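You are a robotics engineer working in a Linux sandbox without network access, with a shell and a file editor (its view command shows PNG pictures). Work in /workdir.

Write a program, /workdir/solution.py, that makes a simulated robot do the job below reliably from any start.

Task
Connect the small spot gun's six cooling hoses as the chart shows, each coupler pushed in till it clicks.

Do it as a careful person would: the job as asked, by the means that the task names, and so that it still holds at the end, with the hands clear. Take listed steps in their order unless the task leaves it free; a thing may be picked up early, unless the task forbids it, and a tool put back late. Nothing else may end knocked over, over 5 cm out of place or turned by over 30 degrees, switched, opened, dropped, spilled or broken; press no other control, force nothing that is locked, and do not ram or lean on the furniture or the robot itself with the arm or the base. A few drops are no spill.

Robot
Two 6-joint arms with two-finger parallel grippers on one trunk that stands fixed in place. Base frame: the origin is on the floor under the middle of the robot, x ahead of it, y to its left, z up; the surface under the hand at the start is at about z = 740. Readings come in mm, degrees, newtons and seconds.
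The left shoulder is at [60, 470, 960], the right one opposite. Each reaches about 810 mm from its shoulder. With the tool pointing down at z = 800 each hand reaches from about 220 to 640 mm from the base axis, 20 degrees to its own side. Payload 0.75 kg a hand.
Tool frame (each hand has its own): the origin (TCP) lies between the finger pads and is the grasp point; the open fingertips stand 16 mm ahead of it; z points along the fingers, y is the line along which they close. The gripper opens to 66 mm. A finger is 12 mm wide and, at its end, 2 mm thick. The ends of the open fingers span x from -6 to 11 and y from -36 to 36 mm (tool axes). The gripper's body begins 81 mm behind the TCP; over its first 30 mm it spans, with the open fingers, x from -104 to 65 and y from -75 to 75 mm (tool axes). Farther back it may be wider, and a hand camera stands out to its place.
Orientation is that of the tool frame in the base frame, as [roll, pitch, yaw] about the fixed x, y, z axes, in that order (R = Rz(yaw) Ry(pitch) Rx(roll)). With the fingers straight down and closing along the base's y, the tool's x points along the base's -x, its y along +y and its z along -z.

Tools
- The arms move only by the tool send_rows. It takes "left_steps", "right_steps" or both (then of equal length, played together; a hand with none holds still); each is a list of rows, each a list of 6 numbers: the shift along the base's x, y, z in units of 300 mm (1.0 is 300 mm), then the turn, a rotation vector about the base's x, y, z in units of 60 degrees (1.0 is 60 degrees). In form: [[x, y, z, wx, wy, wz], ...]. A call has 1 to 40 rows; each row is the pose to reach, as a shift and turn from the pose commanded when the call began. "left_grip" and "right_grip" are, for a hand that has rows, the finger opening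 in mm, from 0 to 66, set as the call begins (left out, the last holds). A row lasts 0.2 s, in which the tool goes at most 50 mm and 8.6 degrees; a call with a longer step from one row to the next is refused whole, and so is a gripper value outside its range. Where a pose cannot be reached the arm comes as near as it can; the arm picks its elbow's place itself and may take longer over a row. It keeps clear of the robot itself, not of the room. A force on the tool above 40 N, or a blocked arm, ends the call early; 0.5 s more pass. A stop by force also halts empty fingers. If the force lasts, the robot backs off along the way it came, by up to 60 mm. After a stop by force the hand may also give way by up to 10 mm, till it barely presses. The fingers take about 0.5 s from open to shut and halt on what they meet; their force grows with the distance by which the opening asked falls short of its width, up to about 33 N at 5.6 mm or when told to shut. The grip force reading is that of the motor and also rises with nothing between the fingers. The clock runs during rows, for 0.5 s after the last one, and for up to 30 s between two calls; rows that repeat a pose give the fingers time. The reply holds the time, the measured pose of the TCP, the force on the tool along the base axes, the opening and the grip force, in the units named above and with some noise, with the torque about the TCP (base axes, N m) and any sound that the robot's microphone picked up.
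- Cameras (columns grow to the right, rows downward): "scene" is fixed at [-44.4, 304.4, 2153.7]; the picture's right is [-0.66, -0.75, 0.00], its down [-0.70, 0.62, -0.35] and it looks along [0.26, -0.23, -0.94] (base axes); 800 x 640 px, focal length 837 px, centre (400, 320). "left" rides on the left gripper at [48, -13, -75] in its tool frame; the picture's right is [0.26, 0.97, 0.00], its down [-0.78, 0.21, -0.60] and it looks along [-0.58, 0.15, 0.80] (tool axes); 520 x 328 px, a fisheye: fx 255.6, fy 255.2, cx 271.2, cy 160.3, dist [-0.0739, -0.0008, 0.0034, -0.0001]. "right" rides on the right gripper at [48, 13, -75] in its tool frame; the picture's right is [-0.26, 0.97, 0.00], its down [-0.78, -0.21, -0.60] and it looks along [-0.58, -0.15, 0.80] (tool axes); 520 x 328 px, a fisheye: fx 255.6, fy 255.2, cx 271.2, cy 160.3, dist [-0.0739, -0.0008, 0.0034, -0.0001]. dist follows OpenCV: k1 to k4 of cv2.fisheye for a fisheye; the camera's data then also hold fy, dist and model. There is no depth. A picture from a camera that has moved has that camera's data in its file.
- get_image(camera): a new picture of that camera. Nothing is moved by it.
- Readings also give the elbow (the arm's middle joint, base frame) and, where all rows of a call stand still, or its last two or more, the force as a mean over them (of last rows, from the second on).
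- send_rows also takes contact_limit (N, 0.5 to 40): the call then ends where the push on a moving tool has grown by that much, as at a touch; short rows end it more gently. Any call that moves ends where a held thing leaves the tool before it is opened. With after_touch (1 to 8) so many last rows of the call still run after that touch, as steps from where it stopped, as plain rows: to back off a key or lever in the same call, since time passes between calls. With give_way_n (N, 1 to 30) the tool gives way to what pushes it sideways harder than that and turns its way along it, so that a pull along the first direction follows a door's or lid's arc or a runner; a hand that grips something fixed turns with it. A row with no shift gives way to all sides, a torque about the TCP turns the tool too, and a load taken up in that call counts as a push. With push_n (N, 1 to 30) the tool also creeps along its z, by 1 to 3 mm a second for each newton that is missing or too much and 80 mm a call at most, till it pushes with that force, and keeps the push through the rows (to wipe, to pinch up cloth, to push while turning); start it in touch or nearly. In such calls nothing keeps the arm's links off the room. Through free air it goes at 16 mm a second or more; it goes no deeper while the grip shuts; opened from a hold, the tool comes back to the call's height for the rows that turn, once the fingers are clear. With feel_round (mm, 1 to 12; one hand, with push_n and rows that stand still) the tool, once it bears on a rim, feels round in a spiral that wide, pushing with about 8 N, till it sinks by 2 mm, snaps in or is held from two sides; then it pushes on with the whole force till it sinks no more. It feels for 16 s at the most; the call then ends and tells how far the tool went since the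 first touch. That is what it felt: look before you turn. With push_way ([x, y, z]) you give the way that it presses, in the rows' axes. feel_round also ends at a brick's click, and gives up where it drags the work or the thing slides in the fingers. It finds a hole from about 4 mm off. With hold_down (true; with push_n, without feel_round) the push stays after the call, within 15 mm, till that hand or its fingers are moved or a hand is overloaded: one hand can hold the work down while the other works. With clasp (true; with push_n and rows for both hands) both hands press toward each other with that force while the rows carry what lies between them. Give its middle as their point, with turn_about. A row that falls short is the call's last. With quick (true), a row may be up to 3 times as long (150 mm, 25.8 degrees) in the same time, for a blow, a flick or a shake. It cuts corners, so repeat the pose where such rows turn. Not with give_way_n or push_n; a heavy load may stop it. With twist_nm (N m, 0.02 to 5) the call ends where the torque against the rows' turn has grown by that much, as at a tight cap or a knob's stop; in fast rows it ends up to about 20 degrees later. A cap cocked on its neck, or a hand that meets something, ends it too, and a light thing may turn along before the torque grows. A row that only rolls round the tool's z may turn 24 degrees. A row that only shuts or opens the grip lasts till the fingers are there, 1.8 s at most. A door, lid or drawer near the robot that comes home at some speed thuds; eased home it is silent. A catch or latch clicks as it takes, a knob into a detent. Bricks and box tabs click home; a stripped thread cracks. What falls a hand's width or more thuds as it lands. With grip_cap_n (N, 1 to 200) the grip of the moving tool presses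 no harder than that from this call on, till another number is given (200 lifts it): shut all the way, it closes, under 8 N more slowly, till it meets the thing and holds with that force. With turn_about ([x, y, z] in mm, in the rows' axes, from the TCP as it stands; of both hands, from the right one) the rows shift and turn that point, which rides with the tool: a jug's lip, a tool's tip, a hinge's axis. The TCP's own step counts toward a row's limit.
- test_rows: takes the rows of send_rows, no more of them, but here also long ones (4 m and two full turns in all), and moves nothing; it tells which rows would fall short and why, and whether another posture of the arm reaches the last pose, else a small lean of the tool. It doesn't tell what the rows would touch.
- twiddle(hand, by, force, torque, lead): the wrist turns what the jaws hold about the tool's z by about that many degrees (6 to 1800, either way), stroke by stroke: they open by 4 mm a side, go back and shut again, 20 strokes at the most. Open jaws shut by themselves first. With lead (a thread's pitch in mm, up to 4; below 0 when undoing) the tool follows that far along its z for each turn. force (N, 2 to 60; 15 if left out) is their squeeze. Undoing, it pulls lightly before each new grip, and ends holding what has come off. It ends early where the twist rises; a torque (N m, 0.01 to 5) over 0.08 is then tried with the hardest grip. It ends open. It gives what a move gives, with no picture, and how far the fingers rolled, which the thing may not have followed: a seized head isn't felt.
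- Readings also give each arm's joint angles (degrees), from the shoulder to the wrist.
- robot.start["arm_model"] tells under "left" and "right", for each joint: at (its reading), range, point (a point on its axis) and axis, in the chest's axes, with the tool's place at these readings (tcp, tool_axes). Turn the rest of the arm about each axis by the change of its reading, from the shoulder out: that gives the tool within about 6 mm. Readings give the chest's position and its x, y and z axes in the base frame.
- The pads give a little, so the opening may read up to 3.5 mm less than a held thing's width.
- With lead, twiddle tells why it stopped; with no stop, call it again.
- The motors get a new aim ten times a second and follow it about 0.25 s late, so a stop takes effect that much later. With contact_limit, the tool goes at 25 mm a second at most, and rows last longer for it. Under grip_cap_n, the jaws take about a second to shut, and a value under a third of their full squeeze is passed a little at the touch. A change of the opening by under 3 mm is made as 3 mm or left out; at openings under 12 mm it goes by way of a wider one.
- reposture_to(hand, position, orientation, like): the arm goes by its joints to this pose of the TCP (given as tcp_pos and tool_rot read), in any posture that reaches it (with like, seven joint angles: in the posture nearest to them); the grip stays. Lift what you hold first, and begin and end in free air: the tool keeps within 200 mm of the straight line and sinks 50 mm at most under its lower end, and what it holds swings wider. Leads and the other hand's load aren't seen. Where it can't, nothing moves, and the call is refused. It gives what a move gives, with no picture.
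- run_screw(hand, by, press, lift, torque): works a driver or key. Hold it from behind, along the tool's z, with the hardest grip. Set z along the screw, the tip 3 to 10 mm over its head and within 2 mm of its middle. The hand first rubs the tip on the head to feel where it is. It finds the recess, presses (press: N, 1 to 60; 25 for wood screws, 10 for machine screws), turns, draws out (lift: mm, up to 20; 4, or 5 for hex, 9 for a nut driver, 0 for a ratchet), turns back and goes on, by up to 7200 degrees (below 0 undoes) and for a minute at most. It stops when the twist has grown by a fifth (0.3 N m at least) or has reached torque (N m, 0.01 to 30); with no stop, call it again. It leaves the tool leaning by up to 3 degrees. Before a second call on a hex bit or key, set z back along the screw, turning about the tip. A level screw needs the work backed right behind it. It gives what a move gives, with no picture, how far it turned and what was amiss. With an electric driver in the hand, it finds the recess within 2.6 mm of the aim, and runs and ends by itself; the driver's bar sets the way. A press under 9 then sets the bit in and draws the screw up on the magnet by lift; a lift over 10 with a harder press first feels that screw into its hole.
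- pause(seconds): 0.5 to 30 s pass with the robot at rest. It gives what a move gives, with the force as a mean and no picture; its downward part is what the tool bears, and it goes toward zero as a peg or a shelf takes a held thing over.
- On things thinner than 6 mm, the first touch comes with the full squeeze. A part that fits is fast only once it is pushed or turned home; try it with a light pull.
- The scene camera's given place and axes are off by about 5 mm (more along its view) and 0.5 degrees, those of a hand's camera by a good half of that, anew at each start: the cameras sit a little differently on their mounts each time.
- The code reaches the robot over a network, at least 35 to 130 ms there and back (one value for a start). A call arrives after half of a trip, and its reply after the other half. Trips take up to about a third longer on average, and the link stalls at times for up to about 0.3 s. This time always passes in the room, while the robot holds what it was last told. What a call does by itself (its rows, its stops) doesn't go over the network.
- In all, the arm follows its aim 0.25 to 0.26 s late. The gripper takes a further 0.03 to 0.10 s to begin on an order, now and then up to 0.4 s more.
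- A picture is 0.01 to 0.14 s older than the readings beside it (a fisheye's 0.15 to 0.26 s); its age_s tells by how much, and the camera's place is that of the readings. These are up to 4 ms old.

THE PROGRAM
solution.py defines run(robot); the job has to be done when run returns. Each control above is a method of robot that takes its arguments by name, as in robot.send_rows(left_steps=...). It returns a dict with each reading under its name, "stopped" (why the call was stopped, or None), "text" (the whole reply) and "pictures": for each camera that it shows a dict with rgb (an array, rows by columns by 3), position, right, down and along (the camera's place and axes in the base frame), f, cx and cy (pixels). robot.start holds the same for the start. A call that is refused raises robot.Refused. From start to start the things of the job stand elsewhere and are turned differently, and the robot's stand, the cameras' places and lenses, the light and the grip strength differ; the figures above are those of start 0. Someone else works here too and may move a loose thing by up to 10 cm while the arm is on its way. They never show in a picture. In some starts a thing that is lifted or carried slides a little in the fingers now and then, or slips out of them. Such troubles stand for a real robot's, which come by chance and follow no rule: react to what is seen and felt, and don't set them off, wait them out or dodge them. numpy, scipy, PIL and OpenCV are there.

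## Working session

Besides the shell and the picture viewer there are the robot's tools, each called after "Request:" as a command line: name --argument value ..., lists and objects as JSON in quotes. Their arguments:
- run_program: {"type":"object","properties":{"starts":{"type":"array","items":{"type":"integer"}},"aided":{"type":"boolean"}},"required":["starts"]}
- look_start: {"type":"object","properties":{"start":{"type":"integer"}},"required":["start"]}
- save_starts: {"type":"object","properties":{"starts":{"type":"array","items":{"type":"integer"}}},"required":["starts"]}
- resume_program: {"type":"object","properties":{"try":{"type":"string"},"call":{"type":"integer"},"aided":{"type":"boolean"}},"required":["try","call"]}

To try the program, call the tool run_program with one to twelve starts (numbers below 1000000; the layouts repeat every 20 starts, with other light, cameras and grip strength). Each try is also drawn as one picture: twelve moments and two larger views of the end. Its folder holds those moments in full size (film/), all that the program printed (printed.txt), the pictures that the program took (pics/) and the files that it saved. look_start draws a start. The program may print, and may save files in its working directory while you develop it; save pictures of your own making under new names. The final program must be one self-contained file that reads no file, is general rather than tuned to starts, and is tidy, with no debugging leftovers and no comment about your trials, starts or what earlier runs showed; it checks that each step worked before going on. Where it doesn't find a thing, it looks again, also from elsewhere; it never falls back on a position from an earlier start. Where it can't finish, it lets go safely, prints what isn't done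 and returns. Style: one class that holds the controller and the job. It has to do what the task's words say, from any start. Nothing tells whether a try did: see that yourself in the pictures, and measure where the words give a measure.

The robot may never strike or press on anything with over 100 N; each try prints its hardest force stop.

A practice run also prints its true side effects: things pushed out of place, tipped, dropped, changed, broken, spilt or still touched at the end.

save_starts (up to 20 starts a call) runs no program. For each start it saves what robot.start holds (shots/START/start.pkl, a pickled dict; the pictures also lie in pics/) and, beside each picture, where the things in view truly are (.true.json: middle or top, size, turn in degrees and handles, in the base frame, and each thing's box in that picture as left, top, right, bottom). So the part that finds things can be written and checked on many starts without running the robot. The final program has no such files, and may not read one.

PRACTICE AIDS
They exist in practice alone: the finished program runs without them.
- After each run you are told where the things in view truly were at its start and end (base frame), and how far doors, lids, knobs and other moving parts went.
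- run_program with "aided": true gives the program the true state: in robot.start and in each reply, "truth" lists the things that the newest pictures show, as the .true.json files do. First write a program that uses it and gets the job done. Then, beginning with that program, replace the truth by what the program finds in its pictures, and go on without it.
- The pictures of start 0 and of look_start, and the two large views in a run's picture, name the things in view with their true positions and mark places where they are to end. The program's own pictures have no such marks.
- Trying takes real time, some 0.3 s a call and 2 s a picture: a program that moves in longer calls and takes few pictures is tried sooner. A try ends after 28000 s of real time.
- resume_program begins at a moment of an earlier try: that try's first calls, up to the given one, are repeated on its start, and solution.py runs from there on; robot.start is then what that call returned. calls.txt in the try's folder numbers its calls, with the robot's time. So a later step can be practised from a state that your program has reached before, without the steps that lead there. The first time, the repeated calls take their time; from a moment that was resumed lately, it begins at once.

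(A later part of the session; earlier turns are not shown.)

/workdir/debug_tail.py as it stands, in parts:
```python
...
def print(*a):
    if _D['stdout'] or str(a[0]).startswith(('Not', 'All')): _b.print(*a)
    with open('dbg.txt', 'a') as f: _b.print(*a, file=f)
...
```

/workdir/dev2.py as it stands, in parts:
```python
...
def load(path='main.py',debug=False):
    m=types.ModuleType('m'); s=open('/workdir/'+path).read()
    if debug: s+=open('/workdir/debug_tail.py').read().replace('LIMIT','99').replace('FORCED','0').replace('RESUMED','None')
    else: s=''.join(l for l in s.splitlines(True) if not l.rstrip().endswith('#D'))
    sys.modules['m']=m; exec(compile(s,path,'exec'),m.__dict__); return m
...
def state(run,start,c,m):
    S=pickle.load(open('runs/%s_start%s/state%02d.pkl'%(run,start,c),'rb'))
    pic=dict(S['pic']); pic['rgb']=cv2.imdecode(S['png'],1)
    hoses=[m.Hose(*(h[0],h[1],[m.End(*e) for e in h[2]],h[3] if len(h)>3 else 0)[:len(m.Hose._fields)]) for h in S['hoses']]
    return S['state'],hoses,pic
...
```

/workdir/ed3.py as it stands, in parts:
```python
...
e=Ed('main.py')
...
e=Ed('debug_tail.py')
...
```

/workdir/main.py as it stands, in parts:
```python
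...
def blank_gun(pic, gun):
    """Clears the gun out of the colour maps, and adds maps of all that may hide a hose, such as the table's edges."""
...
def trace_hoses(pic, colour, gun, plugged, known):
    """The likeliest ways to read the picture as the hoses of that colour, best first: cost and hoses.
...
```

```bash
cd /workdir && sed -n 1170,1529p main.py
```

```text
        costs = .5 * layings + efforts + 20 * bool(other.score)
        for g, h in zip(*ranked(costs)):
            yield Plan(costs[g, h], grasps[h], None, goals[g])

    def hoist_plans(self, hose, crowd):
        """Plans that bring a seated hose back from the table's edge.

        It is pulled out, raised till it hangs from the hand, and laid along the table from that hand's side.
        """
        spots, sides = lattice((-185, -170), np.arange(-260, 61, 20), [LYING_Z - SOCKET_Z]), np.array([1, -1])
        goals = self.gun @ level_pose(np.repeat(spots[:, None], 2, 1), -99 * sides)
        far_ends = (goals @ pose(-(HOSE_LENGTH + 2 * STUB) * EX))[..., None, :3, 3]
        costs = (.5 * self.pick_costs(goals @ holding(20), crowd).diagonal(0, 1, 2) + self.overhang(far_ends, 90)
                 + [self.extraction(hand, hose)[0] for hand in HANDS])
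        top = socket_pose(self.gun, hose.ends[0].socket) @ pose([-70, 0, 390], axes_along(0, 45))
        for g, h in zip(*ranked(costs, 40)):
            arc = [goals[g, h] @ pose([-back, 0, up], axes_along(0, pitch))
                   for back, up, pitch in ((420, 490, 30), (150, 370, 25), (0, CARRY_Z - LYING_Z, 0))]
            yield Plan(costs[g, h], self.extraction(HANDS[h], hose, [top, *arc])[1], None, goals[g, h])

    def feasible(self, plan):
        grasp = plan.grasp
        tool = grasp.thing @ grasp.held
        onward = self.approach(plan.socket, plan.goal) if plan.socket else [raised(plan.goal, grasp.way_out[-1, 2, 3]), plan.goal]
        way = [self.parking(grasp.hand), raised(hovering(tool), TRAVEL_Z), hovering(tool), tool,
               *np.concatenate([grasp.way_out, onward]) @ grasp.held]
        q = self.posture(grasp.hand, route(self.shoulder[grasp.hand], way))
        on_table = np.array([tool] * (not grasp.seat) + way[-1:] * (not plan.socket))
        return (((JOINT_RANGE[0] < q) & (q < JOINT_RANGE[1])).all() and abs(np.diff(q, axis=0)).max() < 40
                and np.min(self.clearances(on_table)) > 0)

    def loose_choices(self, hose, others, crowd):
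        """What can be done with a hose that sits in no socket.

        Hoses on top and near the gun go first. No loop should be made over a loose hose: that one is cleared away.
        A hose that hangs over an edge is plugged at once, as it might fall if it were laid down.
        """
        loose = [other for other in others if not other.ends[1].socket]
        burden = 45 * sum(covers(self.scene, other, hose) for other in loose)
        delay = np.interp(-apply(inv(self.gun), hose.shape)[:, 0], (0, 45, 130, 300), (0, 100, 170, 205)).mean() + burden
        hanging = self.hangs(hose) or self.hangs(reverse(hose))
        for way in (hose, reverse(hose)):
            for pair in CHART[hose.colour]:
                if not set(pair) & set(self.plugged):
                    name = pair[int(way.shape[-1, 1] < way.shape[0, 1])]
                    harm = sum(min(15 * self.burial(other.shape, [pair], 30).max(), 400) for other in loose)
                    yield 0 if hanging else delay + harm, self.plug_plans(way, name, crowd)
                    if not hanging:
                        yield delay + harm + 45 + 8 * self.shifts, self.shift_plans(way, name, crowd)
            if self.burial(way.shape[-8:], self.missing(), 48).any() and not hanging:
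                yield 260 + burden + 15 * self.shifts, self.clearing_plans(way, others, crowd)

    def choices(self, hose):
        """What can be done with a hose, as pairs of a fixed cost and plans that are only made when they are asked for.

        A mistake is undone first. Next comes a hose that is half done; it is taken out again if it makes no headway.
        """
        others = [other for other in self.hoses if other is not hose]
        crowd, (seat, last) = crowd_of(others), (end.socket for end in hose.ends)
        undoing = self.hoist_plans if not last and self.overhang(hose.shape, 12) > 0 else self.unplug_plans
        faulty = [way for way in (hose, reverse(hose))
                  if way.ends[0].socket and (astray(way, self.plugged) or way.ends[0].socket not in self.clicked)]
        if faulty:
            yield from ((-300, undoing(way, crowd)) for way in faulty)
        elif not seat:
            yield from self.loose_choices(hose, others, crowd)
        elif not last and self.hangs(hose):
            yield -100, undoing(hose, crowd)
        elif not last:
            yield -100, self.plug_plans(hose, PARTNER[seat], crowd)
            yield -80 + 8 * self.shifts, self.shift_plans(hose, PARTNER[seat], crowd)
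            yield 30 - 12 * (self.shifts + len(self.failures)), undoing(hose, crowd)
        elif hose.doubt > 28 and any(COLOUR[pair[0]] == hose.colour for pair in self.missing()):
            yield 1500 - hose.doubt, self.unplug_plans(hose, crowd)

    def best_plan(self):
        best = None
        for fixed, plans in sorted((choice for hose in self.hoses for choice in self.choices(hose)), key=itemgetter(0)):
            if best is None or fixed < best.cost:
                plan = next(filter(self.feasible, plans), None)
                DEBUG_OPTION(self, fixed, plans, plan)  #D
                if plan and (best is None or fixed + plan.cost < best.cost):
                    best = plan._replace(cost=fixed + plan.cost)
        return best

    def missing(self):
        """The chart's pairs of sockets that no hose is seen to join with both couplers clicked in."""
        joined = [seats(hose) & self.clicked for hose in self.hoses]
        return [pair for pair in PAIRS if set(pair) not in joined]

    # Handling

    def take(self, hand, tool, on_hose):
        """Comes down on a thing, narrowing the fingers so that they slip in beside it; tells how far it fell short."""
        for height, opening in ((7, None), (2, 14 if on_hose else 21), (0, None), (0, None)):
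            self.go(hand, tool @ pose(-height * EZ), opening=opening, stride=10)
            miss = apply(inv(tool), self.tool(hand)[:3, 3])
            print('   at', miss, self.reading[hand + '_ft_force'])  #D
            if not height and miss[2] > -1.2 or self.reading[hand + '_ft_force'][2] > 18:
                break
        return -miss[2]

    def make_room(self, hand, tool, aside):
        """Pushes a coupler each way with the open fingers and comes down again; tells how far they still fall short."""
        for shift in (10, -10, 0):
            lifted = self.tool(hand) @ pose(-2 * EZ)
            self.go(hand, lifted, raised(pose(1.2 * shift * aside) @ tool, lifted[2, 3]), stride=6)
            short = self.take(hand, pose(shift * aside) @ tool, False)
            print('   room', shift, aside, round(short, 1))  #D
            if short < 4:
                break
        return short

    def spot(self, grasp):
        """Goes over the thing and finds it with the hand's camera: its pose, or None.

        What isn't seen lying flat is sought higher up: a hose may arch, and a coupler may stand on its nose.
        """
        hand, centre, axes = grasp.hand, grasp.thing[:3, 3], grasp.thing[:3, :3]
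        self.skew[hand] = pose(rotation=turn(rotvec(self.gun_skew[hand]) * EZ))
        hover = hovering(pose(self.offset[hand]) @ grasp.thing @ grasp.held)
        if not self.go(hand, raised(hover, TRAVEL_Z), hover, opening=LOOK_OPENING):
            return None
        pic = self.picture(hand)
        offset, match = register(self.scene, pic, centre, self.offset[hand])
        doubt = [.1, 3, 3, .01, 1, 8] if grasp.on_hose else [4, 3, 5, .01, 3, 5]
        thing, share = fit_thing(pic, pose(centre + offset, axes), grasp.colour, grasp.on_hose, doubt)
        if share < .7:
            lift, dip, doubt = (25, 0, [.1, 5, 15, .01, 8, 8]) if grasp.on_hose else (7, 22, [5, 4, 5, .01, 7, 7])
            guess = pose(centre + offset + lift * EZ, turn(dip * np.cross(EZ, axes[:, 0])) @ axes)
            high, high_share = fit_thing(pic, guess, grasp.colour, grasp.on_hose, doubt)
            if high_share > share + .2 * grasp.on_hose and high[2, 3] > (centre + offset)[2]:
                thing, share = high, high_share
        clear = np.min(self.clearances(np.array([pose(centre, thing[:3, :3]) @ grasp.held]))) > -5
        print('  hover: reg', offset, round(match, 2), 'fit', thing[:3, 3] - centre, rotvec(inv(grasp.thing) @ thing), 'clear' if clear else 'TIGHT', round(share, 2))  #D
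        return thing if match > .45 and share > .35 and clear else None

    def pick(self, grasp, firmly):
        """Takes hold of a lying thing and lifts it; tells whether it is held."""
        hand, on_hose, thing = grasp.hand, grasp.on_hose, self.spot(grasp)
        if thing is None:
            return False
        self.go(hand, thing @ grasp.held @ pose(-20 * EZ), opening=GRASP_OPENING, stride=15)
        doubt = [.1, 2, 3, .01, 1, 4] if on_hose else [2, 2, 3, .01, 2, 3]
        pic = self.picture(hand)
        thing, share = fit_thing(pic, thing, grasp.colour, on_hose, doubt)
        print('  near: fit', (thing - grasp.thing)[:3, 3], rotvec(inv(grasp.thing) @ thing), round(share, 2))  #D
        if share < .35:
            return False
        surprise = (thing - grasp.thing)[:3, 3] - self.offset[hand]
        self.offset[hand] = self.offset[hand] + surprise / 2 * (surprise[2] < 10)
        deeper = np.clip(surprise[2] - 8, 0, 5) * on_hose
        short = self.take(hand, thing @ grasp.held @ pose(deeper * EZ), on_hose)
        if 4 < short < 13 and not on_hose:
            short = self.make_room(hand, thing @ grasp.held, roomier_side(pic, thing))
        if short > 4 and firmly:
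            return False
        self.grip(hand, 0, grip_cap_n=15 if on_hose else 200)
        print('  width', self.reading[hand + '_width'], self.reading[hand + '_finger_force'])  #D
        if self.holds(grasp):
            shift = pose((self.tool(hand) - grasp.thing @ grasp.held)[:3, 3])
            self.go(hand, *shift @ grasp.way_out @ grasp.held, stride=15)
        return self.holds(grasp)

    def holds(self, grasp):
        low, high = (4.6, 11) if grasp.on_hose else (12.5, 18.5)
        return low < self.reading[grasp.hand + '_width'] < high

    def lay_down(self, grasp, goal):
        """Lowers the held thing at the goal. If it can't get there, it goes down a little nearer the gun than it is."""
        hand, goal = grasp.hand, pose(self.offset[grasp.hand] + 6 * EZ) @ goal
        for height, stride, tries in ((grasp.way_out[-1, 2, 3], 20, 1), (goal[2, 3] + 12, 15, 4), (0, 8, 1)):
            for _ in range(tries):
                if self.go(hand, raised(goal, height) @ grasp.held, stride=stride):
                    break
                goal[:2, 3] = (self.tool(hand) @ inv(grasp.held))[:2, 3] + (15, 0)

    def sight(self, grasp, name, held, doubt):
        """The tool's pose in the held coupler's frame, or None if coupler or socket aren't seen as they should be."""
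        hand = grasp.hand
        pic, tool = self.picture(hand), self.tool(hand)
        play = np.array([3, 1, 3, .01, 5, 2]) * min(doubt / 3, 1)
        coupler, share = fit_thing(pic, tool @ inv(held), grasp.colour, False, play)
        socket, count = fit_socket(pic, self.socket(hand, name), name, self.plugged, coupler, [doubt] * 3 + [doubt / 4] * 3)
        slip = grasp.held @ inv(tool) @ coupler
        print('  sight: slip', slip[:3, 3], rotvec(slip), round(share, 2), 'socket', (socket - socket_pose(self.gun, name))[:3, 3], rotvec(socket), round(count), 'tip', apply(inv(socket) @ coupler, TIP * EX))  #D
        firm = self.holds(grasp) and abs(slip[0, 3]) < 6 and abs(slip[2, 3]) < 5 and norm(rotvec(slip)) < 14
        if not firm or share < .35 or count < 25:
            return None
        self.true_up(hand, name, socket)
        return inv(coupler) @ tool

    def socket(self, hand, name):
        """A socket's pose as this hand finds it."""
        return pose(self.gun_offset[hand]) @ socket_pose(self.gun, name)

    def aim(self, hand, name, held, tip):
        """The tool's pose that lines the coupler up with the socket, its tip at that place of the socket's frame."""
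        socket, axes = self.socket(hand, name), (self.tool(hand) @ inv(held))[:3, :3]
        lined_up = turn(np.degrees(np.cross(axes[:, 0], socket[:3, 0]))) @ axes
        return pose(apply(socket, tip - TIP * EX), lined_up) @ held

    def tip(self, hand, name, held):
        """Where the held coupler's tip is in the socket's frame."""
        return apply(inv(self.socket(hand, name)) @ self.tool(hand) @ inv(held), TIP * EX)

    def push_in(self, hand, name, held, aside=(0, 0, 0)):
        """Feeds the coupler into the bore in small steps, then pushes till it clicks; tells how deep its tip is."""
        tip = partial(self.tip, hand, name, held)

        def ahead(step):
            return self.aim(hand, name, held, (tip()[0] + step) * EX + aside)

        for _ in range(12):
            if tip()[0] < 0:
                self.go(hand, ahead(3), gain=.85)
                print('   tip', tip(), self.reading[hand + '_ft_force'])  #D
        sag = self.sag(hand)
        for force, least_depth in PUSHES:
            if self.snapped or not least_depth < tip()[0] < 24:
                break
            if not self.press(hand, ahead(2.5), held, sag, force):
                sag = np.zeros(6)
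            print('   press', force, tip(), self.reading[hand + '_ft_force'], 'STOP' * bool(self.reading['stopped']), 'SNAP' * self.snapped)  #D
        self.press(hand, self.tool(hand), held, sag, 0)
        return tip()[0]

    def take_seated(self, grasp, name, roll):
        """Takes hold of a coupler that sits in a socket; tells whether one is seen there."""
        hand = grasp.hand
        guess = self.socket(hand, name) @ pose((SEATED - 2) * EX) @ rolled(roll)
        self.go(hand, guess @ grasp.held @ pose(-30 * EZ), stride=12)
        coupler, share = fit_thing(self.picture(hand), guess, grasp.colour, False, [4, 3, 3, .01, 3, 3])
        print('  lodged', (inv(guess) @ coupler)[:3, 3], round(share, 2))  #D
        if share > .35:
            self.take(hand, coupler @ grasp.held, False)
            self.grip(hand, 0, grip_cap_n=200)
            print('  width', self.reading[hand + '_width'], self.reading[hand + '_finger_force'])  #D
        return share > .35

    def push_home(self, grasp, name, roll):
        """Takes fresh holds of a coupler that sticks in its socket and pushes again; tells whether it is still there."""
        grasp = grasp._replace(held=holding(20))
        for _ in range(3):
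            self.let_go(grasp.hand)
            if not self.take_seated(grasp, name, roll):
                return False
            held = self.sight(grasp, name, grasp.held, 3)
            if held is not None:
                self.push_in(grasp.hand, name, held)
            if self.snapped:
                break
        return True

    def unplug(self, grasp):
        """Pulls a coupler out of its socket and lifts it; tells whether it is held."""
        hand, name, roll = grasp.hand, grasp.seat, rotvec(inv(self.gun) @ grasp.thing)[0]
        self.skew[hand] = self.gun_skew[hand]
        hover = hovering(pose(self.gun_offset[hand]) @ grasp.thing @ grasp.held)
        if not self.go(hand, raised(hover, TRAVEL_Z), hover, opening=GRASP_OPENING):
            return False
        guess = self.socket(hand, name)
        socket, count = fit_socket(self.picture(hand), guess, name, self.plugged, None, [6, 6, 6, 1.5, 1.5, 1.5])
        print('  seat', (socket - guess)[:3, 3], rotvec(socket), round(count))  #D
        if count < 25:
            return False
        self.true_up(hand, name, socket)
        if not (self.take_seated(grasp, name, roll) and self.holds(grasp)):
            return False
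        held = grasp.held
        sag, start = self.sag(hand), self.tip(hand, name, held)[0]
        for force in PULLS:
            if not self.press(hand, self.aim(hand, name, held, (self.tip(hand, name, held)[0] - 2.5) * EX), held, sag, -force):
                sag = np.zeros(6)
            print('   pull', force, self.tip(hand, name, held), self.reading[hand + '_ft_force'], self.reading[hand + '_width'], 'STOP' * bool(self.reading['stopped']))  #D
            if self.tip(hand, name, held)[0] < start - 12:
                break
        self.press(hand, self.tool(hand), held, sag, 0)
        if not self.holds(grasp) or self.tip(hand, name, held)[0] > start - 10:
            return False
        self.clicked.discard(name)
        self.go(hand, self.aim(hand, name, held, -14 * EX), *pose(self.gun_offset[hand]) @ grasp.way_out @ grasp.held,
                stride=15)
        return self.holds(grasp)

    def plug(self, grasp, name, roll):
        """Carries the held coupler to its socket and pushes it in; tells whether it sits there."""
        hand, self.snapped = grasp.hand, False
        self.skew[hand] = self.gun_skew[hand]
        self.go(hand, *pose(self.gun_offset[hand]) @ self.approach(name, roll)[:2] @ grasp.held, stride=20)
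        held = self.sight(grasp, name, grasp.held, 6) if self.holds(grasp) else None
        for aside in ([0, 0, 0], [0, 0, 0], [0, 0, 0], [0, 0, 1.2], [0, 1.2, 0], [0, -1.2, 0], [0, 0, -1.2]):
            if held is None:
                break
            for gap in (19, 14):
                self.go(hand, self.aim(hand, name, held, -gap * EX), stride=12)
            held = self.sight(grasp, name, held, 2)
            if held is not None:
                depth = self.push_in(hand, name, held, aside)
                if self.snapped or depth > 8:
                    return self.snapped or self.push_home(grasp, name, roll)
                for gap in (8, 24):
                    self.go(hand, self.aim(hand, name, held, -gap * EX), stride=6)
                held = self.sight(grasp, name, held, 4)
        return False

    def carry_out(self, plan):
        """Tells whether the plan worked."""
        grasp, name = plan.grasp, plan.socket
        if not (self.unplug(grasp) if grasp.seat else self.pick(grasp, firmly=bool(name))):
            return False
        if not name:
            self.lay_down(grasp, plan.goal)
            self.shifts, self.failures = (0, []) if grasp.seat else (self.shifts + 1, self.failures)
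            return True
        if self.plug(grasp, name, plan.goal):
            self.plugged.append(name)
            self.clicked |= {name} if self.snapped else set()
            self.shifts, self.failures = 0, []
            return True
        if self.holds(grasp):
            self.go(grasp.hand, self.approach(name, plan.goal)[0] @ grasp.held, grasp.way_out[-1] @ grasp.held)
            self.lay_down(grasp, pose(-12 * EZ) @ grasp.way_out[1])
        return False

    def run(self):
        for hand in HANDS:
            self.park(hand)
        if not self.locate_gun():
            print('Nothing is connected: the gun was not found.')
            return
        for hand in HANDS:
            ready = self.calibrate(hand)
            self.park(hand)
            if not ready:
                print(f'Nothing is connected: the {hand} hand did not see the sockets.')
                return
        self.survey()
        lookouts, idle = itertools.cycle(HANDS), 0
        for _ in range(100):
            if not self.missing() or idle > 5:
                break
            plan = self.best_plan()
            DEBUG_PLAN(self, plan)  #D
            if plan:
                if not self.carry_out(plan):
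                    self.failures.append((plan.grasp.hand, plan.grasp.thing[:3, 3]))
                    print('  FAILED')  #D
                self.let_go(plan.grasp.hand)
                self.park(plan.grasp.hand)
            self.survey()
            idle = 0 if plan else idle + 1
            if idle % 3:
                self.look_again(next(lookouts))
        left = ', '.join('-'.join(sorted(pair)) for pair in self.missing())
        print('Not connected: ' + left if left else 'All six hoses are connected.')


def run(robot):
    HoseFitter(robot).run()
```

```bash
cd /workdir && cat t43.py && cat plan_test.py && cat dev2.py && cat t47.py && cat debug_tail.py
```

```text
# colour maps near the gun: t43.py RUN start cycle colour
from dev2 import *
m=load(debug=True); m._D['stdout']=True; m._D['trace']=True
out=[]
for a in sys.argv[2:]:
    run,s,c=a.split('/'); st,H,pic=state(run,s,int(c),m); gun=st['gun']; m.blank_gun(pic,gun); col=sys.argv[1]
    P=m.apply(gun,m.lattice(np.arange(70,-120,-.6),np.arange(260,-480,-.6),[m.LYING_Z-m.SOCKET_Z])); uv=m.pixels(pic,P); n=len(np.arange(70,-120,-.6))
    im=m.sample(pic['rgb'],uv).reshape(n,-1,3)[...,::-1]; M=np.dstack([m.seen(pic,k,P).reshape(n,-1) for k in ('over '+col,'brass',col)])
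    out+= [im,(np.clip(M,0,1)*255).astype(np.uint8)]
    r=m.trace_hoses(pic,col,gun,st['plugged'],[]); print([(round(c),len(h)) for c,h in r[:5]])
cv2.imwrite('v/m.png',np.vstack(out))
# plan on saved states: plan_test.py RUN start/cycle ...
from dev2 import *
import time
m=load(debug=True); m._D['stdout']=True
for a in sys.argv[2:]:
    s,c=a.split('/'); st,H,pic=state(sys.argv[1],s,int(c),m); os.chdir('tmp')
    f=m.HoseFitter.__new__(m.HoseFitter); f.__dict__.update(st); f.clicked=set(f.clicked); f.hoses=H; f.reading={'t':0}
    f.picture=lambda cam:dict(pic)
    print(a); t=time.time(); f.survey(); t1=time.time(); p=f.best_plan(); print('  ->',m._desc(p),'%.1f %.1f'%(t1-t,time.time()-t1)); os.chdir('..')
import re,glob,json,pickle,sys,os,types,numpy as np,cv2
def load(path='main.py',debug=False):
    m=types.ModuleType('m'); s=open('/workdir/'+path).read()
    if debug: s+=open('/workdir/debug_tail.py').read().replace('LIMIT','99').replace('FORCED','0').replace('RESUMED','None')
    else: s=''.join(l for l in s.splitlines(True) if not l.rstrip().endswith('#D'))
    sys.modules['m']=m; exec(compile(s,path,'exec'),m.__dict__); return m
def loadpic(f):
    d=json.load(open(f[:-4]+'.json')); d={k:(np.array(v,float) if isinstance(v,list) else v) for k,v in d.items()}
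    d['rgb']=cv2.imread(f)[...,::-1].copy(); return d
def nums(s): return [float(x) for x in re.findall(r'-?\d+\.?\d*',s)]
def state(run,start,c,m):
    S=pickle.load(open('runs/%s_start%s/state%02d.pkl'%(run,start,c),'rb'))
    pic=dict(S['pic']); pic['rgb']=cv2.imdecode(S['png'],1)
    hoses=[m.Hose(*(h[0],h[1],[m.End(*e) for e in h[2]],h[3] if len(h)>3 else 0)[:len(m.Hose._fields)]) for h in S['hoses']]
    return S['state'],hoses,pic
def events(d):
    "hand pictures with their debug lines"
    T=open(d+'/dbg.txt').read(); files=[f for f in sorted(glob.glob(d+'/pics/*.png')) if 'scene' not in f and '/000_' not in f]
    ev=[]
    for c in T.split('\n== ')[1:]:
        h=c.split('\n')[0]
        for l in c.split('\n'):
            if l.startswith(('  hover','  near','  sight','  lodged','  seat')): ev.append((int(h.split()[0]),h,l))
    return [(f,)+e for f,e in zip(files[len(files)-len(ev):],ev)]
from dev2 import *
rows=[]
for a in sys.argv[1:]:
    run,s,c=a.split('/'); F=sorted(glob.glob('runs/%s_start%s/f%02d_*.jpg'%(run,s,int(c))))[:2]
    ims=[cv2.imread(f)[130:560,220:860] for f in F]
    for im in ims: cv2.putText(im,a,(5,25),0,.8,(0,255,255),2)
    rows.append(np.hstack(ims+[0*ims[0]]*(2-len(ims))))
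if len(rows)%2: rows.append(0*rows[0])
cv2.imwrite('v/m.png',cv2.resize(np.vstack([np.hstack(rows[i:i+2]) for i in range(0,len(rows),2)]),None,fx=.7,fy=.7,interpolation=cv2.INTER_AREA))


# ---- development only
LOOKS = ()
import time as _time, pickle as _pickle, os as _os, builtins as _b
np.set_printoptions(precision=1, suppress=True, linewidth=220)
_D = dict(n=0, log=[], t0=_time.time(), cycle=0, ims=[], limit=LIMIT, stdout=False)
def print(*a):
    if _D['stdout'] or str(a[0]).startswith(('Not', 'All')): _b.print(*a)
    with open('dbg.txt', 'a') as f: _b.print(*a, file=f)
def DEBUG_FIT(pic, T, edges, support):
    if 'dbg' not in pic:
        pic['dbg'] = cv2.resize(pic['rgb'][..., ::-1], None, fx=2, fy=2, interpolation=cv2.INTER_CUBIC)
        _D['n'] += 1; pic['dbgn'] = _D['n']
    for p, g in zip(pixels(pic, apply(T, edges.points)), support):
        if abs(p).max() < 3000: cv2.circle(pic['dbg'], tuple((p * 2 + .5).round().astype(int).tolist()), 1, (0, 255, 0) if g > .3 else (255, 0, 255), -1)
    cv2.imwrite('f%02d_%03d.jpg' % (_D['cycle'], pic['dbgn']), pic['dbg'])
def DEBUG_SEND(s, hand):
    r = s.reading
    _D['log'].append((_D['cycle'], hand, s.command[hand], s.side[hand], {k: v for k, v in r.items() if k not in ('pictures', 'truth')}))
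    odd = [l for l in r['text'].split('\n') if not l.startswith(('left_', 'right_', 'left j', 'right j', 'chest', 't:', 'stops so', 'heard: snap', 'Waits')) and l.strip()]
    if odd: print('   !!', r['t'], hand, [l[-75:] if 'reach' in l else l[:85] for l in odd])
def DEBUG_READINGS(found, colour, readings):
    print(' ', colour, [round(c) for c, _ in readings[:4]], [[e.socket or (tuple(e.pose[:2, 3].round().astype(int).tolist()), round(float(e.score), 2)) for e in h.ends] + [round(h.doubt)] for h in found if h.colour == colour])
def DEBUG_TRACE(ends, options):
    if _D.get('trace'):
        print('   ends', [(k, e.socket or (*e.pose[:2, 3].round().astype(int).tolist(), round(bearing(e.pose[:3, 0])), round(float(e.score), 2))) for k, e in enumerate(ends)])
        print('   opts', [(round(c), *j) for c, j, _ in options[:12]])
def _desc(plan):
    if not plan: return 'none'
    g = plan.grasp
    return '%.0f %s %s (%.0f,%.0f) yaw %.0f %s tilt %.0f lean %.0f %s-> %s %s' % (plan.cost, g.hand, g.colour, *g.thing[:2, 3], bearing(g.thing[:3, 0]), 'hose' if g.on_hose else 'end', np.degrees(np.arccos(min(-g.held[2, 2], 1))), np.degrees(np.arcsin(g.thing[2, 1])), 'flip ' * int(g.held[1, 1] < 0), plan.socket or (g.seat or '') + '~', plan.goal if plan.socket else '(%.0f,%.0f) yaw %.0f' % (*plan.goal[:2, 3], bearing(plan.goal[:3, 0])))
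def DEBUG_OPTION(s, delay, plans, plan):
    if not plan: return print('    option %.0f' % delay, plans.__name__, 'none')
    hose = plans.gi_frame.f_locals['hose']
    print('    option %.0f' % delay, plans.__name__[:5], hose.shape[-1, :2].round(), _desc(plan))
    if plan: _D[id(plan.grasp)] = hose, plan.grasp
def _foresee(s, plan):
    hose = _D[id(plan.grasp)][0]; g = plan.grasp; k = norm(hose.shape - g.thing[:3, 3], axis=1).argmin(); yaw = bearing(g.thing[:3, 0])
    if plan.socket:
        spin = -winding(hose.shape, hose.ends[0].socket, plan.socket); P = socket_pose(s.gun, plan.socket)
        w = [(g.thing, 0), (g.way_out[-1], 0), (P @ pose(-53 * EX), spin), (P @ pose(-15 * EX), spin)]
    else: w = [(g.thing, 0), (g.way_out[-1], 0), (plan.goal, wrap(bearing(plan.goal[:3, 0]) - yaw))]
    return dragged(hose, [k], np.array([[[*T[:2, 3], a]] for T, a in w]), not plan.socket)[0]
def _top(s, plan):
    S = .8; x1 = s.gun[0, 3] + 70; y1 = s.gun[1, 3] + 420; p = s.scene; c = p['position']
    xs = x1 - np.arange(int(420 * S)) / S; ys = y1 - np.arange(int(1000 * S)) / S
    o = sample(p['rgb'], pixels(p, lattice(xs, ys, [LYING_Z]))).reshape(len(xs), len(ys), 3)[..., ::-1].copy()
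    def uv(P):
        P = np.atleast_2d(P); P = c + (P - c) * ((LYING_Z - c[2]) / (P[:, 2] - c[2]))[:, None]
        return np.column_stack([(y1 - P[:, 1]) * S, (x1 - P[:, 0]) * S])
    for k, h in enumerate(s.hoses):
        col = [(0, 255, 255), (0, 255, 0), (255, 255, 255)][k % 3]
        cv2.polylines(o, [(uv(h.shape) * 16).astype(np.int32)], False, col, 1, cv2.LINE_AA, 4)
        for e in h.ends: cv2.circle(o, tuple(uv(e.pose[:3, 3])[0].astype(int).tolist()), 10 if e.score else 15, col if e.score else (0, 0, 0), 1, cv2.LINE_AA)
    lab = '%d' % (_D['cycle'] + 1)
    if plan:
        a = uv(plan.grasp.thing[:3, 3])[0].astype(int).tolist()
        b = uv((socket_pose(s.gun, plan.socket) if plan.socket else plan.goal)[:3, 3])[0].astype(int).tolist()
        cv2.arrowedLine(o, a, b, (255, 0, 255), 1, cv2.LINE_AA, tipLength=.05); lab += ' %s %s' % (plan.grasp.hand, plan.socket)
        for q in uv(_foresee(s, plan)): cv2.circle(o, tuple(q.astype(int).tolist()), 2, (255, 0, 255), -1)
    cv2.putText(o, lab, (3, 330), 0, .6, (0, 255, 255), 2)
    cv2.imwrite('top%02d.jpg' % (_D['cycle'] + 1), o)
    state = {k: v for k, v in s.__dict__.items() if k not in ('robot', 'reading', 'scene', 'hoses', 'picture', '_n') and not callable(v)}
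    _pickle.dump(dict(log=_D['log']), open('log.pkl', 'wb'))
    _pickle.dump(dict(state=state, t=s.reading['t'], hoses=[(h.colour, h.shape, [tuple(e) for e in h.ends], h.doubt) for h in s.hoses], pic={k: v for k, v in p.items() if isinstance(k, str) and k not in ('maps', 'rgb', 'dbg')}, png=cv2.imencode('.png', p['rgb'])[1]), open('state%02d.pkl' % (_D['cycle'] + 1), 'wb'))
def _lookouts(s):
    for hand in HANDS:
        s.skew[hand] = s.gun_skew[hand]; p = s.overview(hand)
        _pickle.dump(dict(pic=p, gun=s.gun, gun_offset=s.gun_offset, plugged=list(s.plugged), hoses=[(h.colour, h.shape, [tuple(e) for e in h.ends], h.doubt) for h in s.hoses]), open('look%02d_%s.pkl' % (_D['cycle'] + 1, hand), 'wb'))
def DEBUG_PLAN(s, plan):
    if _D['cycle'] in LOOKS: _lookouts(s)
    _top(s, plan); _D['cycle'] += 1
    print('== %d t=%.0f real=%.0f' % (_D['cycle'], s.reading['t'], _time.time() - _D['t0']), _desc(plan))
    if _D['cycle'] > _D['limit']: raise _Done
class _Done(Exception): pass
_D['force'] = FORCED; _D['now'] = None
_missing, _choices = HoseFitter.missing, HoseFitter.choices
def _forced_missing(s):
    m = _missing(s)
    if not m and _D['force']:
        print('  COMPLETE'); _D['force'] -= 1; _D['now'] = str(np.random.default_rng().choice(s.plugged)); return ['xx']
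    return m
def _forced_choices(s, hose):
    for way in (hose, reverse(hose)):
        if _D['now'] and way.ends[0].socket == _D['now']:
            _D['now'] = None
            yield -500, s.unplug_plans(way, crowd_of([h for h in s.hoses if h is not hose]))
    if not (hose.ends[0].socket and hose.ends[1].socket) or _missing(s): yield from _choices(s, hose)
HoseFitter.missing, HoseFitter.choices = _forced_missing, _forced_choices
_go = HoseFitter.go
def _filmed_go(s, hand, *poses, **kw):
    if len(poses) < 6: return _go(s, hand, *poses, **kw)
    for k, T in enumerate(poses):
        ok = _go(s, hand, T, **kw); print('   way', s.tool(hand)[:3, 3], s.reading[hand + '_ft_force'], s.reading[hand + '_width'], ok)
        if k > 2: cv2.imwrite('way%02d_%d.jpg' % (_D['cycle'], k), s.picture('scene')['rgb'][150:520, 150:620, ::-1])
        if not ok: break
    return ok
_RESUME = RESUMED
if _RESUME: HoseFitter.go = _filmed_go
def run(robot):
    if _RESUME:
        import base64, zlib
        S = _pickle.loads(zlib.decompress(base64.b64decode(_RESUME))); s = HoseFitter.__new__(HoseFitter); s.__dict__.update(S['state']); s.robot, s.reading = robot, robot.start
        s.hoses = [Hose(h[0], h[1], [End(*e) for e in h[2]], h[3]) for h in S['hoses']]; s.park = lambda hand: s.__dict__.pop('park') and 0 if hand == 'right' and s.__dict__.get('_n') else s.__dict__.update(_n=hand == 'right' or s.__dict__.get('_n'))
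        s.locate_gun = lambda: True; s.calibrate = lambda hand: True; s.shifts = 0; s.failures = []
    else: s = HoseFitter(robot)
    try: s.run(); _top(s, None)
    except _Done: _b.print('cycle limit')
```

```bash
cd /workdir && cat > t48.py <<'EOF'
# which states read differently when a missing hose costs more
from dev2 import *
m=load()
for d in sorted(sum((glob.glob('runs/%s_start*'%r) for r in sys.argv[1:]),[])):
    run,s=re.findall(r'(\d+)_start(\d+)',d)[0]; known=[]
    for f in sorted(glob.glob(d+'/state*.pkl')):
        c=int(f[-6:-4]); st,H,pic=state(run,s,c,m)
        if len(H)<6 and pic.get('model')!='fisheye':
            m.blank_gun(pic,st['gun'])
            for col in m.CHART:
                if sum(h.colour==col for h in H)<3:
                    r=m.trace_hoses(pic,col,st['gun'],st['plugged'],known)
                    by={}
                    for cost,h in r: by.setdefault(len(h),(round(cost),[(round(x.doubt),[e.socket or round(float(e.score),2) for e in x.ends]) for x in h]))
                    print(run,s,c,col,by,flush=True)
        known=H
EOF
timeout 560 python3 t48.py 023 024 025 031 2>&1 | cut -c1-330 | head -70
```

```text
023 15 22 blue {2: (-37, [(20, ['E', '3']), (24, ['2', 'C'])]), 3: (21, [(20, ['E', '3']), (23, ['2', 0.0]), (28, ['C', 0.0])]), 1: (275, [(25, ['E', '3'])])}
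023 15 23 blue {2: (-37, [(20, ['E', '3']), (24, ['2', 'C'])]), 3: (22, [(20, ['E', '3']), (23, ['2', 0.0]), (28, ['C', 0.0])]), 1: (275, [(25, ['E', '3'])])}
023 15 24 blue {2: (-38, [(20, ['E', '3']), (24, ['2', 'C'])]), 3: (21, [(20, ['E', '3']), (23, ['2', 0.0]), (28, ['C', 0.0])]), 1: (274, [(24, ['E', '3'])])}
023 15 25 blue {2: (-37, [(21, ['E', '3']), (24, ['2', 'C'])]), 3: (22, [(21, ['E', '3']), (23, ['2', 0.0]), (28, ['C', 0.0])]), 1: (276, [(25, ['E', '3'])])}
023 15 26 blue {2: (-37, [(20, ['E', '3']), (24, ['2', 'C'])]), 3: (21, [(20, ['E', '3']), (24, ['2', 0.0]), (28, ['C', 0.0])]), 1: (275, [(25, ['E', '3'])])}
023 15 27 blue {2: (-38, [(20, ['E', '3']), (24, ['2', 'C'])]), 3: (21, [(20, ['E', '3']), (23, ['2', 0.0]), (28, ['C', 0.0])]), 1: (275, [(25, ['E', '3'])])}
023 15 28 blue {2: (-37, [(20, ['E', '3']), (24, ['2', 'C'])]), 3: (21, [(20, ['E', '3']), (23, ['2', 0.0]), (28, ['C', 0.0])]), 1: (275, [(25, ['E', '3'])])}
023 15 29 blue {2: (-37, [(21, ['E', '3']), (24, ['2', 'C'])]), 3: (22, [(21, ['E', '3']), (23, ['2', 0.0]), (28, ['C', 0.0])]), 1: (275, [(25, ['E', '3'])])}
023 15 30 blue {2: (-37, [(21, ['E', '3']), (24, ['2', 'C'])]), 3: (22, [(21, ['E', '3']), (23, ['2', 0.0]), (28, ['C', 0.0])]), 1: (276, [(25, ['E', '3'])])}
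023 15 31 blue {2: (-37, [(20, ['E', '3']), (24, ['2', 'C'])]), 3: (21, [(20, ['E', '3']), (24, ['2', 0.0]), (28, ['C', 0.0])]), 1: (275, [(25, ['E', '3'])])}
023 15 32 blue {2: (-37, [(20, ['E', '3']), (24, ['2', 'C'])]), 3: (22, [(20, ['E', '3']), (24, ['2', 0.0]), (28, ['C', 0.0])]), 1: (275, [(25, ['E', '3'])])}
023 15 33 blue {2: (-38, [(20, ['E', '3']), (24, ['2', 'C'])]), 3: (21, [(20, ['E', '3']), (23, ['2', 0.0]), (28, ['C', 0.0])]), 1: (275, [(25, ['E', '3'])])}
023 15 34 blue {2: (-37, [(20, ['E', '3']), (25, ['2', 'C'])]), 3: (21, [(20, ['E', '3']), (24, ['2', 0.0]), (28, ['C', 0.0])]), 1: (275, [(24, ['E', '3'])])}
023 15 35 blue {2: (-37, [(20, ['E', '3']), (24, ['2', 'C'])]), 3: (22, [(20, ['E', '3']), (23, ['2', 0.0]), (29, ['C', 0.0])]), 1: (275, [(25, ['E', '3'])])}
023 15 36 blue {2: (-38, [(20, ['E', '3']), (24, ['2', 'C'])]), 3: (21, [(20, ['E', '3']), (23, ['2', 0.0]), (28, ['C', 0.0])]), 1: (274, [(24, ['E', '3'])])}
023 15 37 blue {2: (-37, [(21, ['E', '3']), (24, ['2', 'C'])]), 3: (22, [(21, ['E', '3']), (23, ['2', 0.0]), (28, ['C', 0.0])]), 1: (276, [(25, ['E', '3'])])}
023 15 38 blue {2: (-37, [(20, ['E', '3']), (24, ['2', 'C'])]), 3: (21, [(20, ['E', '3']), (24, ['2', 0.0]), (28, ['C', 0.0])]), 1: (274, [(24, ['E', '3'])])}
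023 15 39 blue {2: (-37, [(21, ['E', '3']), (24, ['2', 'C'])]), 3: (22, [(24, ['2', 'C']), (22, ['3', 0.0]), (24, ['E', 0.0])]), 1: (276, [(25, ['E', '3'])])}
023 15 40 blue {2: (-37, [(20, ['E', '3']), (24, ['2', 'C'])]), 3: (22, [(20, ['E', '3']), (24, ['2', 0.0]), (28, ['C', 0.0])]), 1: (275, [(25, ['E', '3'])])}
023 15 41 blue {2: (-37, [(20, ['E', '3']), (24, ['2', 'C'])]), 3: (22, [(20, ['E', '3']), (24, ['2', 0.0]), (28, ['C', 0.0])]), 1: (276, [(25, ['E', '3'])])}
023 15 42 blue {2: (-37, [(20, ['E', '3']), (24, ['2', 'C'])]), 3: (21, [(20, ['E', '3']), (23, ['2', 0.0]), (28, ['C', 0.0])]), 1: (276, [(25, ['E', '3'])])}
023 15 43 blue {2: (-37, [(20, ['E', '3']), (24, ['2', 'C'])]), 3: (22, [(20, ['E', '3']), (24, ['2', 0.0]), (28, ['C', 0.0])]), 1: (276, [(25, ['E', '3'])])}
023 15 44 blue {2: (-38, [(20, ['E', '3']), (24, ['2', 'C'])]), 3: (21, [(20, ['E', '3']), (23, ['2', 0.0]), (28, ['C', 0.0])]), 1: (275, [(24, ['E', '3'])])}
023 15 45 blue {2: (-37, [(20, ['E', '3']), (24, ['2', 'C'])]), 3: (23, [(20, ['E', '3']), (24, ['2', 0.0]), (28, ['C', 0.0])]), 1: (276, [(25, ['E', '3'])])}
023 15 46 blue {2: (-37, [(21, ['E', '3']), (24, ['2', 'C'])]), 3: (22, [(21, ['E', '3']), (24, ['2', 0.0]), (28, ['C', 0.0])]), 1: (276, [(25, ['E', '3'])])}
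023 15 47 blue {2: (-37, [(20, ['E', '3']), (24, ['2', 'C'])]), 3: (21, [(20, ['E', '3']), (24, ['2', 0.0]), (28, ['C', 0.0])]), 1: (276, [(25, ['E', '3'])])}
023 15 48 blue {2: (-38, [(20, ['E', '3']), (24, ['2', 'C'])]), 3: (21, [(20, ['E', '3']), (24, ['2', 0.0]), (28, ['C', 0.0])]), 1: (275, [(25, ['E', '3'])])}
023 15 49 blue {2: (-37, [(21, ['E', '3']), (24, ['2', 'C'])]), 3: (22, [(21, ['E', '3']), (23, ['2', 0.0]), (28, ['C', 0.0])]), 1: (276, [(25, ['E', '3'])])}
023 15 50 blue {2: (-37, [(20, ['E', '3']), (24, ['2', 'C'])]), 3: (22, [(20, ['E', '3']), (23, ['2', 0.0]), (28, ['C', 0.0])]), 1: (275, [(25, ['E', '3'])])}
023 15 51 blue {2: (-37, [(20, ['E', '3']), (24, ['2', 'C'])]), 3: (22, [(20, ['E', '3']), (24, ['2', 0.0]), (28, ['C', 0.0])]), 1: (276, [(25, ['E', '3'])])}
023 15 52 blue {2: (-38, [(20, ['E', '3']), (24, ['2', 'C'])]), 3: (21, [(20, ['E', '3']), (23, ['2', 0.0]), (28, ['C', 0.0])]), 1: (274, [(24, ['E', '3'])])}
023 15 53 blue {2: (-37, [(20, ['E', '3']), (24, ['2', 'C'])]), 3: (22, [(20, ['E', '3']), (24, ['2', 0.0]), (28, ['C', 0.0])]), 1: (276, [(25, ['E', '3'])])}
023 15 54 blue {2: (-37, [(20, ['E', '3']), (24, ['2', 'C'])]), 3: (22, [(20, ['E', '3']), (24, ['2', 0.0]), (28, ['C', 0.0])]), 1: (275, [(25, ['E', '3'])])}
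023 15 55 blue {2: (-38, [(20, ['E', '3']), (24, ['2', 'C'])]), 3: (20, [(20, ['E', '3']), (23, ['2', 0.0]), (28, ['C', 0.0])]), 1: (275, [(24, ['E', '3'])])}
023 15 56 blue {2: (-38, [(20, ['E', '3']), (24, ['2', 'C'])]), 3: (21, [(20, ['E', '3']), (24, ['2', 0.0]), (28, ['C', 0.0])]), 1: (274, [(24, ['E', '3'])])}
023 15 57 blue {2: (-38, [(20, ['E', '3']), (24, ['2', 'C'])]), 3: (21, [(20, ['E', '3']), (23, ['2', 0.0]), (28, ['C', 0.0])]), 1: (275, [(25, ['E', '3'])])}
023 15 58 blue {2: (-38, [(20, ['E', '3']), (24, ['2', 'C'])]), 3: (21, [(20, ['E', '3']), (23, ['2', 0.0]), (28, ['C', 0.0])]), 1: (275, [(25, ['E', '3'])])}
023 15 59 blue {2: (-37, [(20, ['E', '3']), (24, ['2', 'C'])]), 3: (22, [(20, ['E', '3']), (23, ['2', 0.0]), (28, ['C', 0.0])]), 1: (276, [(25, ['E', '3'])])}
023 15 60 blue {2: (-38, [(20, ['E', '3']), (24, ['2', 'C'])]), 3: (21, [(20, ['E', '3']), (23, ['2', 0.0]), (28, ['C', 0.0])]), 1: (276, [(25, ['E', '3'])])}
023 15 61 blue {2: (-37, [(20, ['E', '3']), (24, ['2', 'C'])]), 3: (21, [(20, ['E', '3']), (23, ['2', 0.0]), (28, ['C', 0.0])]), 1: (276, [(25, ['E', '3'])])}
023 19 29 red {2: (-39, [(20, ['F', '6']), (23, ['B', '4'])]), 3: (-27, [(20, ['F', '6']), (23, ['B', '4']), (26, [0.51, 0.0])])}
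023 19 30 red {2: (-39, [(20, ['F', '6']), (23, ['B', '4'])]), 3: (-26, [(20, ['F', '6']), (23, ['B', '4']), (27, [0.51, 0.0])])}
023 19 31 red {2: (-39, [(20, ['F', '6']), (23, ['B', '4'])]), 3: (-29, [(20, ['F', '6']), (23, ['B', '4']), (26, [0.62, 0.0])])}
023 19 32 red {2: (-39, [(20, ['F', '6']), (22, ['B', '4'])]), 3: (-27, [(20, ['F', '6']), (22, ['B', '4']), (26, [0.5, 0.0])])}
023 19 33 red {2: (-39, [(20, ['F', '6']), (23, ['B', '4'])]), 3: (-27, [(20, ['F', '6']), (23, ['B', '4']), (25, [0.62, 0.0])])}
023 19 34 red {2: (-39, [(20, ['F', '6']), (22, ['B', '4'])]), 3: (-26, [(20, ['F', '6']), (22, ['B', '4']), (26, [0.51, 0.0])])}
023 19 35 red {2: (-39, [(20, ['F', '6']), (23, ['B', '4'])]), 3: (-34, [(20, ['F', '6']), (23, ['B', '4']), (25, [0.62, 0.0])])}
023 19 36 red {2: (-39, [(20, ['F', '6']), (23, ['B', '4'])]), 3: (-26, [(20, ['F', '6']), (23, ['B', '4']), (26, [0.51, 0.0])])}
024 22 15 red {2: (-30, [(22, ['B', '4']), (28, ['F', '6'])]), 3: (31, [(28, ['F', '6']), (26, ['B', 0.0]), (27, ['4', 0.0])]), 1: (284, [(27, ['B', '4'])])}
024 22 16 red {2: (-6, [(21, ['B', '4']), (28, ['6', 0.8])]), 3: (21, [(21, ['B', '4']), (29, ['6', 0.0]), (37, [0.8, 0.0])]), 1: (176, [(25, ['B', '4'])])}
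024 22 17 red {2: (-10, [(24, ['B', '4']), (26, ['6', 0.81])]), 3: (10, [(24, ['B', '4']), (30, ['6', 0.0]), (29, [0.81, 0.0])]), 1: (182, [(28, ['B', '4'])])}
024 22 18 red {2: (-3, [(24, ['B', '4']), (33, ['6', 'F'])]), 3: (43, [(24, ['B', '4']), (30, ['6', 0.0]), (41, ['F', 0.0])]), 1: (276, [(27, ['B', '4'])])}
024 22 19 red {2: (18, [(24, ['B', '4']), (34, ['F', 0.0])]), 3: (87, [(34, ['F', 0.0]), (28, ['4', 0.0]), (29, ['B', 0.0])]), 1: (186, [(30, ['B', '4'])]), 0: (511, [])}
024 22 20 red {2: (-10, [(23, ['B', '4']), (20, ['F', 0.7])]), 3: (12, [(23, ['B', '4']), (23, ['F', 0.0]), (26, [0.7, 0.0])]), 1: (194, [(30, ['B', '4'])])}
024 22 21 red {2: (-15, [(19, ['B', '4']), (27, ['F', '6'])]), 3: (28, [(19, ['B', '4']), (31, ['F', 0.0]), (33, ['6', 0.0])]), 1: (288, [(19, ['B', '4'])])}
024 22 22 red {2: (-35, [(19, ['B', '4']), (28, ['F', '6'])]), 3: (30, [(19, ['B', '4']), (31, ['F', 0.0]), (33, ['6', 0.0])]), 1: (288, [(19, ['B', '4'])])}
024 22 23 red {2: (-35, [(19, ['B', '4']), (27, ['F', '6'])]), 3: (29, [(19, ['B', '4']), (32, ['F', 0.0]), (33, ['6', 0.0])]), 1: (288, [(19, ['B', '4'])])}
024 22 24 red {2: (-35, [(20, ['B', '4']), (27, ['F', '6'])]), 3: (29, [(20, ['B', '4']), (31, ['F', 0.0]), (33, ['6', 0.0])]), 1: (288, [(20, ['B', '4'])])}
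024 22 25 red {2: (-35, [(20, ['B', '4']), (27, ['F', '6'])]), 3: (29, [(20, ['B', '4']), (31, ['F', 0.0]), (33, ['6', 0.0])]), 1: (287, [(20, ['B', '4'])])}
024 22 26 red {2: (-35, [(20, ['B', '4']), (27, ['F', '6'])]), 3: (29, [(20, ['B', '4']), (31, ['F', 0.0]), (33, ['6', 0.0])]), 1: (288, [(20, ['B', '4'])])}
024 22 27 red {2: (-36, [(19, ['B', '4']), (27, ['F', '6'])]), 3: (28, [(19, ['B', '4']), (31, ['F', 0.0]), (33, ['6', 0.0])]), 1: (288, [(19, ['B', '4'])])}
024 22 28 red {2: (-36, [(19, ['B', '4']), (27, ['F', '6'])]), 3: (28, [(19, ['B', '4']), (31, ['F', 0.0]), (33, ['6', 0.0])]), 1: (288, [(19, ['B', '4'])])}
024 22 29 red {2: (-36, [(19, ['B', '4']), (27, ['F', '6'])]), 3: (29, [(19, ['B', '4']), (31, ['F', 0.0]), (33, ['6', 0.0])]), 1: (287, [(19, ['B', '4'])])}
024 22 30 red {2: (-35, [(20, ['B', '4']), (27, ['F', '6'])]), 3: (29, [(20, ['B', '4']), (31, ['F', 0.0]), (33, ['6', 0.0])]), 1: (288, [(20, ['B', '4'])])}
024 22 31 red {2: (-35, [(19, ['B', '4']), (27, ['F', '6'])]), 3: (29, [(19, ['B', '4']), (31, ['F', 0.0]), (33, ['6', 0.0])]), 1: (288, [(19, ['B', '4'])])}
024 22 32 red {2: (-35, [(20, ['B', '4']), (28, ['F', '6'])]), 3: (29, [(20, ['B', '4']), (31, ['F', 0.0]), (33, ['6', 0.0])]), 1: (288, [(20, ['B', '4'])])}
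024 22 33 red {2: (-35, [(20, ['B', '4']), (28, ['F', '6'])]), 3: (29, [(20, ['B', '4']), (31, ['F', 0.0]), (34, ['6', 0.0])]), 1: (288, [(20, ['B', '4'])])}
024 22 34 red {2: (-35, [(20, ['B', '4']), (27, ['F', '6'])]), 3: (29, [(20, ['B', '4']), (31, ['F', 0.0]), (33, ['6', 0.0])]), 1: (288, [(20, ['B', '4'])])}
024 22 35 red {2: (-35, [(19, ['B', '4']), (28, ['F', '6'])]), 3: (30, [(19, ['B', '4']), (31, ['F', 0.0]), (34, ['6', 0.0])]), 1: (288, [(19, ['B', '4'])])}
024 22 36 red {2: (-35, [(20, ['B', '4']), (27, ['F', '6'])]), 3: (30, [(20, ['B', '4']), (31, ['F', 0.0]), (33, ['6', 0.0])]), 1: (288, [(20, ['B', '4'])])}
```

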